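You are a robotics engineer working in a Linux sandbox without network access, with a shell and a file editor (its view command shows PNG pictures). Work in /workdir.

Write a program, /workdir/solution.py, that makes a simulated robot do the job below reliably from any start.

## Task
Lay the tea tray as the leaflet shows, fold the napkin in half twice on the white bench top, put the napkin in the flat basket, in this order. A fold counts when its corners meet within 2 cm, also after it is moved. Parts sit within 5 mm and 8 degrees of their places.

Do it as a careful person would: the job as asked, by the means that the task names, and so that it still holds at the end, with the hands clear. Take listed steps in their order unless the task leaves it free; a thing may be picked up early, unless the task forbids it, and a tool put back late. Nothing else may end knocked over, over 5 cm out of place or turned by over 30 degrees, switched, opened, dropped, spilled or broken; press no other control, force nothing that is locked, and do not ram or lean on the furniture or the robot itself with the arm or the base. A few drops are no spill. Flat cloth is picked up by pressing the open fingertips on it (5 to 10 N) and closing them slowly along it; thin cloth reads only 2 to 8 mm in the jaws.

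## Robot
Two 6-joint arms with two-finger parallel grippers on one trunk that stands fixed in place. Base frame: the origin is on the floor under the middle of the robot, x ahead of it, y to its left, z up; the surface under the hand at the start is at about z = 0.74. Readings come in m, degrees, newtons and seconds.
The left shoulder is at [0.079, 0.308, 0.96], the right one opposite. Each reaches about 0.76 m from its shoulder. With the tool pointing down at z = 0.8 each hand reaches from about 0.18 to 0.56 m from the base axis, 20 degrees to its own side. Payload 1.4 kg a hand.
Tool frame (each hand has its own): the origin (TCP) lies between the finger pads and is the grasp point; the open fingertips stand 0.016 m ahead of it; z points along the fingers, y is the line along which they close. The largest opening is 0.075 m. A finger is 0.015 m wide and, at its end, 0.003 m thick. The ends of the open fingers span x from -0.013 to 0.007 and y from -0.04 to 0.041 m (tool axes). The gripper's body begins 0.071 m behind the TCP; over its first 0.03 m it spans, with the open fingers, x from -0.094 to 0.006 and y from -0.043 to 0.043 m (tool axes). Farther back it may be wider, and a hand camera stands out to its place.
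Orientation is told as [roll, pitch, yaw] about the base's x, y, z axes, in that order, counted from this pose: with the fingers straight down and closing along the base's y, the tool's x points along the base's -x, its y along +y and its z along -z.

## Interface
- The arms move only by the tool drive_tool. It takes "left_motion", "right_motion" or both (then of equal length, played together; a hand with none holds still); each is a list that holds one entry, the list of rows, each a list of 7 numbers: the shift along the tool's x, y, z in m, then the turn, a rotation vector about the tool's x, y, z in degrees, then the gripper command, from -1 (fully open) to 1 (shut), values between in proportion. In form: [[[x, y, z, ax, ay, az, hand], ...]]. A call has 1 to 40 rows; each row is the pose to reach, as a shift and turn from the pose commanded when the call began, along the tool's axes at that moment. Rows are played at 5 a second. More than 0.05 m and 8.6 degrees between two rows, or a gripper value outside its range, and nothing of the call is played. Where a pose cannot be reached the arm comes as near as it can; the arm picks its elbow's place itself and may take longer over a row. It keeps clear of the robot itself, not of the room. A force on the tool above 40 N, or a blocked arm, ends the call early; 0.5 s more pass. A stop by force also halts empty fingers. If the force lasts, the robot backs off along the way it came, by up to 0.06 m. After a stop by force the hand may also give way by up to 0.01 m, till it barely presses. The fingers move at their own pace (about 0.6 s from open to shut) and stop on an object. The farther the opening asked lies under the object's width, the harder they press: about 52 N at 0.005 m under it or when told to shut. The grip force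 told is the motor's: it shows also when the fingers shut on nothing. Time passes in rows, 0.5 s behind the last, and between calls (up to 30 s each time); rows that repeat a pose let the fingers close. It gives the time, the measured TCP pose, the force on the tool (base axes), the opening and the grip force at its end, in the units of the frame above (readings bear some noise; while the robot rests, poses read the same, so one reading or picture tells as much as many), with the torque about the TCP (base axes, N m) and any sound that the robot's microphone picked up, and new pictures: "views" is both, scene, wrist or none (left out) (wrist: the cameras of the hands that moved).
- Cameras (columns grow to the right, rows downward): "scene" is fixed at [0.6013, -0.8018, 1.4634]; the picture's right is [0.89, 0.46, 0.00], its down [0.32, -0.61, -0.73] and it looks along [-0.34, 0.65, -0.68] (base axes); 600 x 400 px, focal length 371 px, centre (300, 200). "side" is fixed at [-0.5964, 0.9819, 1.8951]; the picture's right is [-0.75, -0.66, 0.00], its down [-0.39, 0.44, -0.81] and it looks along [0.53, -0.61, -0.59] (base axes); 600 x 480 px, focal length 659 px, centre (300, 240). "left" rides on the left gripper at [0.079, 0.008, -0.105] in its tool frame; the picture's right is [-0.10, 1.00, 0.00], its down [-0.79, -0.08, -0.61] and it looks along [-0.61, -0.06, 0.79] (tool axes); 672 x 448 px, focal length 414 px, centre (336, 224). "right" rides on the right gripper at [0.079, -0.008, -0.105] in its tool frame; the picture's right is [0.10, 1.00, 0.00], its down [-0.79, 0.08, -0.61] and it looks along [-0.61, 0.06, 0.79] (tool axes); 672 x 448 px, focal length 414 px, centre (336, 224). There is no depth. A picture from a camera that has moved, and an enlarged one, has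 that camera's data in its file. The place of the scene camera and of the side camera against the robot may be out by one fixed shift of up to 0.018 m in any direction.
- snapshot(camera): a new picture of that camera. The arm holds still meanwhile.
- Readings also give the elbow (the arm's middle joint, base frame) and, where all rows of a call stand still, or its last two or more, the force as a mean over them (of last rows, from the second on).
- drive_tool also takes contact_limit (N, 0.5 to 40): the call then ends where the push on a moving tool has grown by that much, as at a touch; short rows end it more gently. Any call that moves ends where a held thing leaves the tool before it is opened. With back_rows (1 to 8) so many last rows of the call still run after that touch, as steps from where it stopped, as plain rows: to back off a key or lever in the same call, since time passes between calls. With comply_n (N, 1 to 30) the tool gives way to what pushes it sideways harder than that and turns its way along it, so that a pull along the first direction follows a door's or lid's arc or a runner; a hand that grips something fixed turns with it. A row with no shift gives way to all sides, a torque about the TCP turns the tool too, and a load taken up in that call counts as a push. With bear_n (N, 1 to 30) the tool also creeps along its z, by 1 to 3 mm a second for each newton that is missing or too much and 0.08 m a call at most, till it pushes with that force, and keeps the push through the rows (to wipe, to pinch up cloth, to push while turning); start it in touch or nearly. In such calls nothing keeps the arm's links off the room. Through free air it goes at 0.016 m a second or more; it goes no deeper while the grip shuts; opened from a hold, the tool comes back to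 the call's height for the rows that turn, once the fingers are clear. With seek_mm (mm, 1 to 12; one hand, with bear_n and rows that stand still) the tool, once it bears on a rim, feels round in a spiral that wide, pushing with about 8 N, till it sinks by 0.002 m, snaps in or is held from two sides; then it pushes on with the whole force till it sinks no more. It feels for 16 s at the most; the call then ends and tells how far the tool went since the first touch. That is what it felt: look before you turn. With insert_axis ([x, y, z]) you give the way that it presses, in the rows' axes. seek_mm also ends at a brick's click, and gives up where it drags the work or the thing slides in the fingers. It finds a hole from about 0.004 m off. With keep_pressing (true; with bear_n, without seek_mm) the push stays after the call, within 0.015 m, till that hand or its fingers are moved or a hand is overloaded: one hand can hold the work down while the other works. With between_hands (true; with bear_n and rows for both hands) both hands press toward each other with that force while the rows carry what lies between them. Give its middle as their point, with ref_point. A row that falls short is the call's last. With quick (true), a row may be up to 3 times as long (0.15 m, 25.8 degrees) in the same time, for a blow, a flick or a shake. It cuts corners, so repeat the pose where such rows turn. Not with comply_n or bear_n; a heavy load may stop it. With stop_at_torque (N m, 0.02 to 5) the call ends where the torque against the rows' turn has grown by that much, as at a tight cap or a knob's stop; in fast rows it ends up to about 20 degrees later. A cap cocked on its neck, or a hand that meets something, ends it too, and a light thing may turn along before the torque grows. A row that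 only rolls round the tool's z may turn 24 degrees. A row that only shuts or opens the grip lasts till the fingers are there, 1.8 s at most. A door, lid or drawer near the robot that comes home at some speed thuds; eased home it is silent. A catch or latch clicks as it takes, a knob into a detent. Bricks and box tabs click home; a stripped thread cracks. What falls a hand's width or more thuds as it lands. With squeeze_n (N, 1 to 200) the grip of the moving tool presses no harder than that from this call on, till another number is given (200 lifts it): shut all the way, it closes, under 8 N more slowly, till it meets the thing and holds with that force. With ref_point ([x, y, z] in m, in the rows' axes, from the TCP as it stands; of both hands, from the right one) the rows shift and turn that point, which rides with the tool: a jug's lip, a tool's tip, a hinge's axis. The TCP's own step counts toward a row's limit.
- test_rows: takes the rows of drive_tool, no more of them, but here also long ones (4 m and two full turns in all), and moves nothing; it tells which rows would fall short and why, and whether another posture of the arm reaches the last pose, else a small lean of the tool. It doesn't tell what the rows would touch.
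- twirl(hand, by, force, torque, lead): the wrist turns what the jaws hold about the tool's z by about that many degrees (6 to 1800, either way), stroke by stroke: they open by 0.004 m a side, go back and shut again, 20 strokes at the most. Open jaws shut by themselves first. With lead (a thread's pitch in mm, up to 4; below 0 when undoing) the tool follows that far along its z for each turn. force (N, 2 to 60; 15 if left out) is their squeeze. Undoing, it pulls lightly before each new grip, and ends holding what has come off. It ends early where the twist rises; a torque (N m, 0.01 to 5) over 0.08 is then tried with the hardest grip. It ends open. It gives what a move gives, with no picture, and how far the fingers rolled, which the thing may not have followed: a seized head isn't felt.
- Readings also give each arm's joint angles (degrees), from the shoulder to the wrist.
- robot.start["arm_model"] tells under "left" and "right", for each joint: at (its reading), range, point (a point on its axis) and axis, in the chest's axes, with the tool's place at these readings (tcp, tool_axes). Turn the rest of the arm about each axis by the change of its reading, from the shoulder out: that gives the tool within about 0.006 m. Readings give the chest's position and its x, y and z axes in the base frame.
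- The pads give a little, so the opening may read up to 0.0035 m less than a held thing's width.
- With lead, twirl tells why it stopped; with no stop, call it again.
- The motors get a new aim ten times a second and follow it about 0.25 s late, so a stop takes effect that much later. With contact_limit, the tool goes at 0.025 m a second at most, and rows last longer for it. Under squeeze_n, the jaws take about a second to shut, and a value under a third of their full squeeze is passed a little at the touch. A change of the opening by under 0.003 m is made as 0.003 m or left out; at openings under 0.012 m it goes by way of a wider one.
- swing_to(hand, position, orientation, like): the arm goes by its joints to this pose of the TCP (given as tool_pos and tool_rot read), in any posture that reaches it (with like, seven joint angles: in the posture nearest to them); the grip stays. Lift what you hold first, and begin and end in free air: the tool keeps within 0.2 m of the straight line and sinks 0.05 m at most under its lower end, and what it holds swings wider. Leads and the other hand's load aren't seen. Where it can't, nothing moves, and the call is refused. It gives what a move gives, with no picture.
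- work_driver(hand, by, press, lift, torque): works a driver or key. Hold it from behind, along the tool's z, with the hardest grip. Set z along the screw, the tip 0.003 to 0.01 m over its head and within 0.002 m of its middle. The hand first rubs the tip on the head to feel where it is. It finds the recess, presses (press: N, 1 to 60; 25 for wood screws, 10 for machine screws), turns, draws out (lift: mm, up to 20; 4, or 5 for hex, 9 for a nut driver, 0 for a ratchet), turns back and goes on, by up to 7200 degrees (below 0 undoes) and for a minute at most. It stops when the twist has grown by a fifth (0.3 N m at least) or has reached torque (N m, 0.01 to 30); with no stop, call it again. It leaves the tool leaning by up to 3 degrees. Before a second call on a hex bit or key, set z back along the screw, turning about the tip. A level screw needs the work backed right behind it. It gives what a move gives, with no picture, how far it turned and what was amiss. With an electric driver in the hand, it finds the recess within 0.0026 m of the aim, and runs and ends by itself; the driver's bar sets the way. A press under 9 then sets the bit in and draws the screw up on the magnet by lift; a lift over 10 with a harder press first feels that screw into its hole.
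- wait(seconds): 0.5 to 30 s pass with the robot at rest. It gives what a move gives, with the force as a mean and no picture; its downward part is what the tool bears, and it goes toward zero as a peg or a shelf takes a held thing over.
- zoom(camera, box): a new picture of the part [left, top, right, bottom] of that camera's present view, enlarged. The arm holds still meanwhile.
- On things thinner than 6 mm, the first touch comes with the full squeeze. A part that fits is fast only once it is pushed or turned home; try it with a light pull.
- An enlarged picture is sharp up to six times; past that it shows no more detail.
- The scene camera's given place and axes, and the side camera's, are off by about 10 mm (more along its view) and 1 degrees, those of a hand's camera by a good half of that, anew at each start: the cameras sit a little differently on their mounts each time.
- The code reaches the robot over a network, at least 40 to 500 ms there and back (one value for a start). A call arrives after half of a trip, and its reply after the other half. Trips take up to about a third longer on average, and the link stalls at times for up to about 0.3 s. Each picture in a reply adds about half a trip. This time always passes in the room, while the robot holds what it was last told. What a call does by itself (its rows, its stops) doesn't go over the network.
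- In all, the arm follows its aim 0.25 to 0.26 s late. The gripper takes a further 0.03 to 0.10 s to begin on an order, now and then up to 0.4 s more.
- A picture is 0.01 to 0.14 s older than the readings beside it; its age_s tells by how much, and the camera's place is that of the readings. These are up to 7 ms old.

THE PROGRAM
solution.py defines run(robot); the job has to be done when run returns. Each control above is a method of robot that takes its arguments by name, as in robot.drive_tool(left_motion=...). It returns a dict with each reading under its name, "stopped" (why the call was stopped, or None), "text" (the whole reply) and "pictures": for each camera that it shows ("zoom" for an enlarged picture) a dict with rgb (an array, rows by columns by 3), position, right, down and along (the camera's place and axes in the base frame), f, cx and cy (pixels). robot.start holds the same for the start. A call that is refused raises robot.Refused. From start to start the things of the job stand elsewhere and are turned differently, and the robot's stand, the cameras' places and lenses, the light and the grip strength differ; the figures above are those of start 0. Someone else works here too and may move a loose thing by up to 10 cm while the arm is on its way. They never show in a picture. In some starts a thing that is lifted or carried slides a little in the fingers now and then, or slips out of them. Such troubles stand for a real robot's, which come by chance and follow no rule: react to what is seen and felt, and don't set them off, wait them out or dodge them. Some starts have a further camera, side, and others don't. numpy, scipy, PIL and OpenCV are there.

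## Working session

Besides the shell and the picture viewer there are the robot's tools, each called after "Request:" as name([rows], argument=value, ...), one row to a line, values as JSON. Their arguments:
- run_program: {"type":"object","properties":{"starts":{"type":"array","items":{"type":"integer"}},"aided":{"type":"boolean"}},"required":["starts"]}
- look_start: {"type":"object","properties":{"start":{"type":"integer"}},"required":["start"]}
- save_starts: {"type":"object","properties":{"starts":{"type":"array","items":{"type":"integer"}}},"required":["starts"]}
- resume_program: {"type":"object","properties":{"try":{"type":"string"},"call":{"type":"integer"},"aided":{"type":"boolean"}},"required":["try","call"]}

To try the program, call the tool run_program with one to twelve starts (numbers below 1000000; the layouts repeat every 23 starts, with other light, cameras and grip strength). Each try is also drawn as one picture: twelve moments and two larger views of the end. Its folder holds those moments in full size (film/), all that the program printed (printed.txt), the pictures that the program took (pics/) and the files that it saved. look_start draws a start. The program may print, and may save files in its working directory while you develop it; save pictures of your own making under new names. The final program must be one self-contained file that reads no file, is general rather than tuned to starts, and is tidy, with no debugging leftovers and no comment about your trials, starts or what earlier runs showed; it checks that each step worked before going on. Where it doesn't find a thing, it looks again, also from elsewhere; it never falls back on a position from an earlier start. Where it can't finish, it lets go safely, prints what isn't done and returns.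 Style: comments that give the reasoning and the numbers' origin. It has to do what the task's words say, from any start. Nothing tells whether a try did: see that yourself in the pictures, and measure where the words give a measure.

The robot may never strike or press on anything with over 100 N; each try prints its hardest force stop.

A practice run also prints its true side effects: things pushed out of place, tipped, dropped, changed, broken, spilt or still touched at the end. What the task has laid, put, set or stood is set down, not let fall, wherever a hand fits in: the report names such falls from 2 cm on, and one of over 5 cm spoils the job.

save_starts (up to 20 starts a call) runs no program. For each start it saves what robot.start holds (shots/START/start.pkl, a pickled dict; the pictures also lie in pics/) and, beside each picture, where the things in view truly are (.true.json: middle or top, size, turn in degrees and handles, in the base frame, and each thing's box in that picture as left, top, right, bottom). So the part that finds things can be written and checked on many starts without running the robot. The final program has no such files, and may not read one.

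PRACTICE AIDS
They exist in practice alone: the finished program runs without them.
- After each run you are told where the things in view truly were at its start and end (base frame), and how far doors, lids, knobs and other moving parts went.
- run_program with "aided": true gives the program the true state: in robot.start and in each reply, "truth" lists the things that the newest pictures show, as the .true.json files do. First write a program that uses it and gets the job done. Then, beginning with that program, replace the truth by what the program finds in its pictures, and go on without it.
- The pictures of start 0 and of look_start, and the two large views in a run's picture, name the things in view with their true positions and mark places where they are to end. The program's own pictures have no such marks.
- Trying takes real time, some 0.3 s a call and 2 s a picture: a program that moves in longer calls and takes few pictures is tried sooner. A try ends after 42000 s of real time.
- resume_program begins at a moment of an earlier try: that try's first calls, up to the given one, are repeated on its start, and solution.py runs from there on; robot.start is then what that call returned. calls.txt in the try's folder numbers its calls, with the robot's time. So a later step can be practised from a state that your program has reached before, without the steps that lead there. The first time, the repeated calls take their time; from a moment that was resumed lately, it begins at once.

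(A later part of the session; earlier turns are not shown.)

```bash
cd /workdir && cat src/40_shapes.py src/45_parts.py src/47_leaflet.py; cat dry.py
```

```text
# ---------------------------------------------------------------- the parts' shapes

class Lathe:
    """A solid of revolution: (radius, height) corners from the bottom up, about an axis in the part's frame."""

    def __init__(self, corners, origin=(0, 0, 0), axis=UP):
        corners = np.array(corners, float)
        self.corners = np.vstack([[0, corners[0, 1]], corners, [0, corners[-1, 1]]])
        self.normals = unit(np.diff(self.corners, axis=0))[:, ::-1] * [1, -1]
        self.origin, axis = np.array(origin, float), unit(np.array(axis, float))
        sideways = unit(cross(np.array([0.6, 0.8, 0.0]), axis))
        self.axes = np.array([sideways, cross(axis, sideways), axis]).T

    def at(self, radius, height, angles):
        ring = np.stack(np.broadcast_arrays(radius * np.cos(angles), radius * np.sin(angles), height), axis=-1)
        return ring @ self.axes.T

    def contour(self, eye, spacing):
        """Points where the surface turns away from the eye, with the edge's direction and the outward normal."""
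        eye = self.axes.T @ (eye - self.origin)
        distance, toward = np.hypot(eye[0], eye[1]) + 1e-9, heading(eye)
        found = []
        for i, (out, up) in enumerate(self.normals):
            (r0, z0), (r1, z1) = self.corners[i:i + 2]
            cosine = (out * r0 - up * (eye[2] - z0)) / (out * distance + 1e-12)
            if abs(cosine) < 1:
                count = max(1, int(round(np.hypot(r1 - r0, z1 - z0) / spacing)))
                t = np.tile((np.arange(count) + 0.5) / count, 2)
                angles = toward + np.repeat([1, -1], count) * np.arccos(cosine)
                found.append((self.at(r0 + t * (r1 - r0), z0 + t * (z1 - z0), angles),
                              self.at(r1 - r0, z1 - z0, angles), self.at(out, up, angles)))
            if i:
                angles = np.linspace(0, 2 * np.pi, max(8, int(2 * np.pi * r0 / spacing)), endpoint=False)
                pair = self.normals[i - 1:i + 1]
                facing = pair[:, :1] * (distance * np.cos(angles - toward) - r0) + pair[:, 1:] * (eye[2] - z0)
                angles = angles[facing[0] * facing[1] < 0]
                found.append((self.at(r0, z0, angles), self.at(1, 0, angles + np.pi / 2),
                              self.at(*pair.sum(axis=0), angles)))
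        points, ways, normals = map(np.vstack, zip(*found))
        return points + self.origin, unit(ways), normals

    def skin(self, spacing=0.005):
        """Points spread evenly over the surface."""
        along = np.r_[0, np.cumsum(np.linalg.norm(np.diff(self.corners, axis=0), axis=1))]
        marks = np.union1d(np.arange(0, along[-1], spacing), along)
        return self.origin + np.vstack([
            self.at(radius, height, np.linspace(0, 2 * np.pi, int(2 * np.pi * radius / spacing) + 1, endpoint=False))
            for radius, height in zip(*(np.interp(marks, along, column) for column in self.corners.T))])

    def hoops(self, count=40):
        angles = np.linspace(0, 2 * np.pi, count, endpoint=False)
        return self.origin + self.at(self.corners[1:-1, :1], self.corners[1:-1, 1:], angles)


class Shape:
    """A part: its solids, and circles that show as edges inside its outline (radius, height, near half only)."""

    def __init__(self, solids, circles=()):
        self.solids, self.circles = solids, circles
        self.radius, self.height = solids[0].corners.max(axis=0)
        self.skin = np.vstack([solid.skin() for solid in solids])

    def paint(self, mask, pixels_of, value=1):
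        for solid in self.solids:
            hoops = np.round(16 * (pixels_of(solid.hoops()) - 0.5)).clip(-1e6, 1e6).astype(np.int32)
            for lower, upper in zip(hoops, hoops[1:]):
                cv2.fillConvexPoly(mask, cv2.convexHull(np.vstack([lower, upper])), value, shift=4)

    def edges(self, view, place, axes, spacing=0.003):
        """Visible edge points in the part's frame, their pixels, outward picture normals, and which are outline."""
        def pixels_of(points):
            return view.pixels(place + points @ axes.T)
        eye = axes.T @ (view.place - place)
        found = [solid.contour(eye, spacing) for solid in self.solids]
        outer = sum(len(points) for points, _, _ in found)
        for radius, height, near_half in self.circles:
            angles = np.linspace(-1, 1, int(2 * np.pi * radius / spacing), endpoint=False) * np.pi
            angles = heading(eye) + (angles[abs(angles) < 1.15] if near_half else angles)
            out = np.c_[np.cos(angles), np.sin(angles), 0 * angles]
            found.append((out * radius + height * UP, cross(UP, out), out))
        points, ways, outward = map(np.vstack, zip(*found))
        pixels, normals = view.edge(place + points @ axes.T, ways @ axes.T, outward @ axes.T)
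        # An outline point counts only where no other bit of the part covers it.
        low = pixels.min(axis=0) - 4
        zoom = 300 / (pixels.max(axis=0) + 4 - low).max()
        mask = np.zeros((300, 300), np.uint8)
        self.paint(mask, lambda p: (pixels_of(p) - low) * zoom)
        beyond = ((pixels - low) * zoom + 2.5 * normals).astype(int).clip(0, 299)
        outline = np.arange(len(points)) < outer
        keep = ~outline | (mask[beyond[:, 1], beyond[:, 0]] == 0)
        return points[keep], pixels[keep], normals[keep], outline[keep]


def rod(start, end, start_radius, end_radius):
    way = np.subtract(end, start)
    return Lathe([(start_radius, 0), (end_radius, np.linalg.norm(way))], start, way)


def millimetres(values):
    return np.array(values, float) / 1000


# How a part is held: the height on its axis that comes between the pads, how far ahead
# of the TCP that lies, the part's width there, and the squeeze in newtons.
Grip = namedtuple('Grip', 'height ahead width squeeze')
# Tint: the windows of red over green and of green over blue, as shares of the brightest
# channel, in which the part's colours lie once the bench is made white.
Kind = namedtuple('Kind', 'name shape tints grip')
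CLAY = [((0.26, 0.75), (0.04, 0.19))]

# Profiles (radius, height) in mm, measured on the parts' outlines in enlarged pictures.
TEAPOT = Kind('teapot', Shape(
    [Lathe(millimetres([(30.8, 0), (32.9, 6.5), (42.6, 19), (44.8, 25.2), (44.3, 42.6), (39, 50.7), (28.9, 59.3),
                        (29.3, 66)])),
     rod((0.041, 0, 0.0366), (0.085, 0, 0.053), 0.0065, 0.0113),       # handle
     rod((0, 0.042, 0.0276), (0, 0.059, 0.040), 0.0088, 0.0067),       # spout
     rod((0, 0.059, 0.040), (0, 0.0706, 0.0622), 0.0067, 0.0048)],
    [(0.0265, 0.0657, False)]), CLAY, Grip(0.063, 0.0125, 0.058, 35))
STRAINER = Kind('strainer', Shape(
    [Lathe(millimetres([(21, 1.5), (23.2, 4), (23.2, 35), (29, 35), (29, 37)]))], [(0.0203, 0.0367, False)]),
    [((-0.09, 0.012), (-0.15, -0.024))], Grip(0.036, 0.008, 0.058, 15))
# All that shows of the strainer once it hangs in the teapot.
FLANGE = STRAINER._replace(shape=Shape([Lathe(millimetres([(29, 35), (29, 37)]))], STRAINER.shape.circles))
LID = Kind('lid', Shape(
    [Lathe(millimetres([(19, 0), (19, 6.5), (29, 6.8), (29, 8.7), (18, 13), (5.5, 15), (7.5, 24), (4.8, 27)]))]),
    CLAY, Grip(0.024, 0.009, 0.015, 20))
TIN = Kind('tin', Shape(
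    [Lathe(millimetres([(21.8, 0), (21.8, 53), (22.5, 53), (22.5, 67.2), (20.7, 69)]))], [(0.0226, 0.0532, True)]),
    [((0.28, 0.6), (0.16, 0.32)), ((-0.35, -0.05), (-0.6, -0.16))], Grip(0.056, 0.004, 0.045, 15))
LABEL_HEADING, LABEL_HALF = rad(-90), rad(53)  # on the tin's wall, from 18 to 41 mm up
CUP = Kind('cup', Shape(
    [Lathe(millimetres([(19.5, 0), (21.5, 7.9), (26.6, 18.6), (28.4, 54.5), (26.5, 56.5)]))], [(0.026, 0.0563, False)]),
    [((-0.3, -0.055), (0.02, 0.22))], Grip(0.047, 0.0, 0.055, 15))


def tint_of(view, kind):
    """Per pixel, 1 for this kind of part's colour and 0 for any other."""
    if kind.name not in view.tints:
        colour = cv2.GaussianBlur(view.colour, (0, 0), 0.8)
        shares = -np.diff(colour, axis=2) / colour.max(axis=2, keepdims=True)
        view.tints[kind.name] = np.max([
            np.prod([ramp(np.minimum(shares[..., i] - low, high - shares[..., i]), -0.012, 0.012)
                     for i, (low, high) in enumerate(windows)], axis=0) for windows in kind.tints], axis=0)
    return view.tints[kind.name]


class Part:
    """A part at a pose: `place` is the middle of its foot."""

    def __init__(self, kind, place, axes=np.eye(3)):
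        self.kind, self.place, self.axes = kind, np.array(place, float), axes
        self.score = 0.0

    @property
    def yaw(self):
        return heading(self.axes[:, 0])

    @property
    def middle(self):
        return self.at(self.kind.shape.height / 2 * UP)

    def at(self, points):
        return self.place + points @ self.axes.T

    def become(self, other):
        self.place, self.axes, self.score = other.place, other.axes, other.score

    def overlaps(self, other):
        return apart(self.middle, other.middle) < 0.85 * (self.kind.shape.radius + other.kind.shape.radius)

    def changed(self, change, frame):
        """The part shifted along the axes of `frame`, and turned about them round its middle."""
        axes = turn(frame @ change[3:]) @ self.axes
        return Part(self.kind, self.middle + frame @ change[:3] - axes[:, 2] * self.kind.shape.height / 2, axes)

    def mask(self, view):
        mask = np.zeros(view.rgb.shape[:2], np.uint8)
        if (self.middle - view.place) @ view.axes[:, 2] > 0.04:
            self.kind.shape.paint(mask, lambda points: view.pixels(self.at(points)))
        return mask

    def trace(self, view, reach, free):
        """Seek the part's edges within `reach` metres of where they should be, wherever `free` is 1."""
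        points, pixels, normals, outline = self.kind.shape.edges(view, self.place, self.axes)
        scale = view.f / np.linalg.norm(self.middle - view.place)
        steps, places = across(pixels, normals, max(reach * scale, 1.5) + 1.5)
        sideways = normals[:, None, ::-1] * [1, -1]
        colour = sum(sample(view.colour, places + k * sideways) for k in (-1, 0, 1)) / 3
        contrast = (np.linalg.norm(colour[:, 3:] - colour[:, :-3], axis=2)
                    / (0.3 + (colour[:, 3:] + colour[:, :-3]).mean(axis=2)))
        if self.kind.name == 'strainer':
            # Its steel is as bright as the bench, and dotted with holes below the flange, but a little bluer.
            blue = cv2.GaussianBlur(colour @ np.float32([-0.5, -0.5, 1]), (9, 1), 1.5)
            contrast = (0.1 * np.log1p(np.maximum(blue[:, :-3] - blue[:, 3:], 0) / 0.01)
                        + 0.5 * contrast * (points[:, 2:] > 0.0345))
        # A shadow's edge is as sharp as the part's, but the part's colour does not end there.
        inner, outer = (sample(tint_of(view, self.kind), places + k * normals[:, None])[:, 2:-1] for k in (-3, 2.5))
        weight = np.where(outline[:, None], 0.15 + np.clip(inner - outer, 0, 1), 0.6)
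        offsets = steps[:-3] + 0.75
        at, strength = peak_of(contrast * weight * np.exp(-0.5 * (offsets / offsets[-1]) ** 2))
        seen = (view.inside(places) & (sample(free, places) > 0.99)).all(axis=1)
        return points, pixels + normals * (offsets[0] + 0.5 * at)[:, None], normals, seen, strength > 0.025, scale

    def unhidden(self, view, others):
        """1 where the picture may show this part: not behind another, nor beside one of the same colour."""
        free = view.clear.copy()
        for other in others:
            nearer = np.linalg.norm(other.middle - view.place) < np.linalg.norm(self.middle - view.place)
            if nearer or self.kind is LID and other.kind is TEAPOT and apart(self.place, other.place) > 0.01:
                free[cv2.dilate(other.mask(view), np.ones((3, 3))) > 0] = 0
        return free

    def fitted(self, view, leeway, others=(), reach=0.010, frame=np.eye(3)):
        """The pose near this one that fits the picture best; its score (0 to 1) tells how well.

        `leeway` gives how far off its three shifts and three turns in `frame` may be; `others` may hide it.
        """
        free = self.unhidden(view, others)
        change, part = np.zeros(6), self
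        for share in (1, 0.6, 0.35, 0.2, 0.15):
            points, found, normals, seen, sharp, scale = part.trace(view, share * reach, free)
            if (seen & sharp).sum() < 15:
                return Part(self.kind, self.place, self.axes)
            blur = 0.5 + 0.2 * share * reach * scale

            def misses(x):
                return ((view.pixels(self.changed(x, frame).at(points)) - found) * normals).sum(axis=1)[seen & sharp]
            change = least_squares(lambda x: np.r_[misses(x) / blur, 1.5 * x / leeway], change, x_scale=leeway,
                                   loss=partial(lenient, count=(seen & sharp).sum()), ftol=1e-3).x
            part = self.changed(change, frame)
        inside = (part.mask(view) > 0) & (free > 0)
        fill = tint_of(view, self.kind)[inside].mean() if inside.any() else 0.0
        near = 0.7 + (0.001 if self.kind.name == 'strainer' else 0.0005) * scale
        hits = (abs(misses(change)) < near).sum() / max(seen.sum(), 0.5 * len(seen))
        part.score = float(hits * min(1.0, fill / 0.55))
        return part


def lenient(squares, count):
    """Cauchy's loss for the first `count` misfits, so that stray edges do not count; plain squares for the rest."""
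    edge = np.arange(len(squares)) < count
    slope = np.where(edge, 1 / (1 + squares), 1.0)
    return np.array([np.where(edge, np.log1p(squares), squares), slope, -(edge * slope) ** 2])


def standing(kind, shift=0.01, height=0.002):
    """The leeway of an upright part on a known level."""
    return np.array([shift, shift, height, 1e-3, 1e-3, 0.2 if kind is TEAPOT else 1e-3])


def handle_heading(view, place):
    """The teapot's yaw at which its handle and spout cover the most clay colour."""
    tint, body = tint_of(view, TEAPOT), np.zeros(view.rgb.shape[:2], np.uint8)
    Shape(TEAPOT.shape.solids[:1]).paint(body, lambda points: view.pixels(place + points))
    worth = (tint - 0.4) * view.clear * (cv2.dilate(body, np.ones((5, 5))) == 0)
    return max(rad(np.arange(0, 360, 8)), key=lambda yaw: worth[Part(TEAPOT, place, about_z(yaw)).mask(view) > 0].sum())


def read_label(tin, view, others, guess):
    """Turn the tin about its axis to where an edge of its label is seen, and give True.

    With no edge in view it gives False, and if it may `guess`, turns the tin to suit what it does see.
    """
    angles = rad(np.arange(360))
    outward = np.c_[np.cos(angles), np.sin(angles), 0 * angles]
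    heights = millimetres([10, 12, 14, 21, 24, 27, 30, 33, 36, 38, 45, 47, 49])
    pixels = view.pixels(tin.at(0.0218 * outward[:, None] + heights[:, None] * UP))
    seen = (view.inside(pixels) & (sample(tin.unhidden(view, others), pixels) > 0.99)).all(axis=1)
    seen &= outward @ tin.axes.T @ unit((view.place - tin.middle) * [1, 1, 0]) > 0.45
    # The paint mirrors the room, so paper is told by having more red than the paint above and below it.
    red = sample(view.colour[..., 0], pixels) + 0.03
    paint = (np.median(red[:, :3], axis=1) + np.median(red[:, -3:], axis=1)) / 2
    paper = ramp(np.percentile(red[:, 3:-3], 70, axis=1) / paint, 1.25, 1.5)
    label = abs(wrapped(angles - LABEL_HEADING - angles[:, None])) < LABEL_HALF
    misfit = abs(label - paper)[:, seen].sum(axis=1)
    fitting = angles[misfit < misfit.min() + 2]
    exact = len(fitting) < 9 and misfit.min() < 8 and min(paper[seen].sum(), (1 - paper[seen]).sum()) > 12
    if exact or guess and misfit[0] > misfit.min() + 15:
        tin.axes = tin.axes @ about_z(np.angle(np.exp(1j * fitting).sum()))
    return exact


def search_parts(kind, view, low, high, level=BENCH, others=()):
    """Upright parts of a kind that stand on a level between two corners, best first.

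    A part stands where its colour is seen through every one of its cross-sections.
    """
    grid, profile = grid_over(low, high, SEARCH_STEP), kind.shape.solids[0].corners[1:-1]
    heights = kind.shape.height * np.array([0.28, 0.33] if kind is LID else [0.2, 0.55, 0.95])
    cover = 0
    for height in heights:
        radius = np.interp(height, profile[:, 1], profile[:, 0])
        disc = np.linalg.norm(grid_over([-0.048] * 2, [0.049] * 2, SEARCH_STEP), axis=-1) < radius
        cover = cover + cv2.filter2D(view.from_above(tint_of(view, kind), grid, level + height), -1,
                                     (disc / disc.sum() / len(heights)).astype(np.float32), borderType=0)
    found = []
    for _ in range(5):
        at = np.unravel_index(cover.argmax(), cover.shape)
        if cover[at] < 0.3:
            break
        cover[np.linalg.norm(grid - grid[at], axis=-1) < 1.5 * kind.shape.radius] = 0
        part = Part(kind, at_height(grid[at], level))
        if not any(part.overlaps(other) for other in others):
            part.axes = about_z(handle_heading(view, part.place) if kind is TEAPOT else 0)
            found.append(part.fitted(view, standing(kind), others))
    return sorted(found, key=lambda part: -part.score)


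def agreed_parts(kind, views, low, high, level, others):
    """Parts of a kind that several views show at one place, best first; the score is the mean of the best two."""
    seen = [part for view in views for part in search_parts(kind, view, low, high, level, others) if part.score > 0.3]
    found = []
    while seen:
        groups = [sorted((other for other in seen if apart(other.place, part.place) < 0.012),
                         key=lambda other: -other.score) for part in seen]
        group = max(groups, key=lambda group: sum(part.score for part in group[:2]))
        best = Part(kind, at_height(np.median([part.place for part in group[:3]], axis=0), level), group[0].axes)
        best.score = sum(part.score for part in group[:2]) / 2
        found.append(best)
        seen = [part for part in seen if not part.overlaps(best)]
    return found


class Leaflet:
    """The leaflet's board, known by the middle of its foot; it leans away from the robot by 36 degrees."""
    HALF, HEIGHT = 0.21, 0.265
    SLOPE, FACE = np.array([0.583, 0.0, 0.812]), np.array([-0.812, 0.0, 0.583])
    # The dark pictures of its lower row: middle (up the board, to the left) and half size.
    PICTURES = [(0.057, 0.147, 0.018, 0.032), (0.057, 0.05, 0.018, 0.035), (0.069, -0.054, 0.02, 0.035),
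                (0.062, -0.155, 0.037, 0.045)]

    def __init__(self, place, yaw, half=HALF):
        self.place, self.axes, self.half = np.array(place), about_z(yaw), half

    @classmethod
    def search(cls, views):
        """The board on which the views together show those pictures best; failing that, a wall where it may stand."""
        board, strip = (grid_over([0.01, -half], [0.115, half], 0.005) for half in (cls.HALF, 0.6))
        pattern = np.any([(abs(board - box[:2]) < box[2:]).all(axis=-1) for box in cls.PICTURES], axis=0)
        pattern = (pattern / pattern.sum() - ~pattern / (~pattern).sum()).astype(np.float32)
        darks = [np.dstack([ramp(view.colour.min(axis=2), 0.8, 0.4) - 0.4, view.clear]) for view in views]
        best = (0.3, cls([0.63, 0.0, BENCH], 0.0, 1.0))
        for x, yaw in product(np.arange(0.6, 0.76, 0.008), rad(np.arange(-9, 10, 3))):
            points = [x, 0, BENCH] + strip @ np.array([cls.SLOPE, [0, 1, 0]]) @ about_z(yaw).T
            total, count = 0, 0.2
            for view, dark in zip(views, darks):
                pixels = view.pixels(points)
                value, seen = np.moveaxis(sample(dark, pixels) * view.inside(pixels)[..., None], -1, 0)
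                total, count = total + value * seen, count + seen
            scores = cv2.matchTemplate(total / count, pattern, cv2.TM_CCORR)[0]
            if scores.max() > best[0]:
                left = strip[0, scores.argmax(), 1] + cls.HALF
                best = (scores.max(), cls([x, 0, BENCH] + left * about_z(yaw)[:, 1], yaw))
        trace('leaflet', best[0], best[1].place)
        return best[1]

    def distance(self, points):
        """Roughly how far points are from the board and the space behind it, less 5 mm for doubt."""
        local = (points - self.place) @ self.axes
        beyond = np.c_[local @ self.FACE, abs(local[:, 1]) - self.half, local[:, 2] - self.HEIGHT]
        return np.linalg.norm(np.maximum(beyond, 0), axis=1) + np.minimum(beyond.max(axis=1), 0) - 0.005


# dry run with an ideal napkin: dry.py 100,101 [v]
exec(open('t44.py').read().split("S={}")[0]); S={}
def trace(*a):
    if verbose or a[0] in("SHEET","GAVE UP","no plan","tilt") or 'Traceback' in str(a[0]): print(*[np.round(x,2) if isinstance(x,(float,np.ndarray)) else x for x in a],end=' | ')
def rect(sheet,us,vs):
    c=G['Cloth'].__new__(G['Cloth']); t=np.linspace(0,1,300)[:,None]; P=[sheet.at(u,v) for u,v in((us[0],vs[0]),(us[1],vs[0]),(us[1],vs[1]),(us[0],vs[1]))]
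    c.outline=np.vstack([a+t*(b-a) for a,b in zip(P,P[1:]+P[:1])]); c.middle=c.outline.mean(0); c.way=sheet.way; c.size=np.array([np.ptp(us),np.ptp(vs)])/1e3; c.sure=np.ones(len(c.outline),bool); return c
def find(room,spot,level):
    next(G['looks_at'](room,spot,[0],0,.38))
    if 'packet' in S: return rect(S['packet'],(0,152),(0,148))
    if 'strip' in S: return rect(S['strip'],(0,304),(0,148))
    C=G['nap'](G['LOG'][0]); return rect(G['Sheet'](C.mean(0),heading(C[3]-C[0])),(-152,152),(-152,152))
def probe(label,sheet,value=None,idx=None):
    if label=='laid': S['strip']=sheet
    if label=='low': S['packet']=sheet.moved(0,-10)
    return value
G.update(Body=FB,picture=lambda *a:None,probe=probe,find_napkin=find,raised_corner=lambda room,views,near,out:near+np.random.randn(3)*.004,flat_corner=lambda room,view,near,out:(at_height(near+np.random.randn(3)*.008,BENCH),True),
  save_room=lambda r,room: print(' rows',room.body.n,'apart',round(room.body.worst,3),'%.0fs'%(time.time()-t0)))
KEEP={k:list(G[k]) for k in('SECOND_LAY','FOLD_BACK')}
G['Room'].peer0=G['Room'].peer; G['Room'].peer=lambda s,a,spot,y,t,d: (s.peer0(a,spot,y,t,d) if d>.3 else print('peer',bool(s.peer0(a,spot,y,t,d)),end=' '))
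for n in (sys.argv[1].split(',')):
    class R: start=dict(load(int(n)%23),truth=truth(int(n)%23)); Refused=Exception; wait=lambda **k:dict(R.start,pictures={})
    for k in KEEP: G[k][:]=KEEP[k]
    G['trace']=trace; S.clear(); G['os'].getcwd=lambda:'start'+n; print(n,end=' '); t0=time.time(); G['run'](R); sys.stdout.flush()
```

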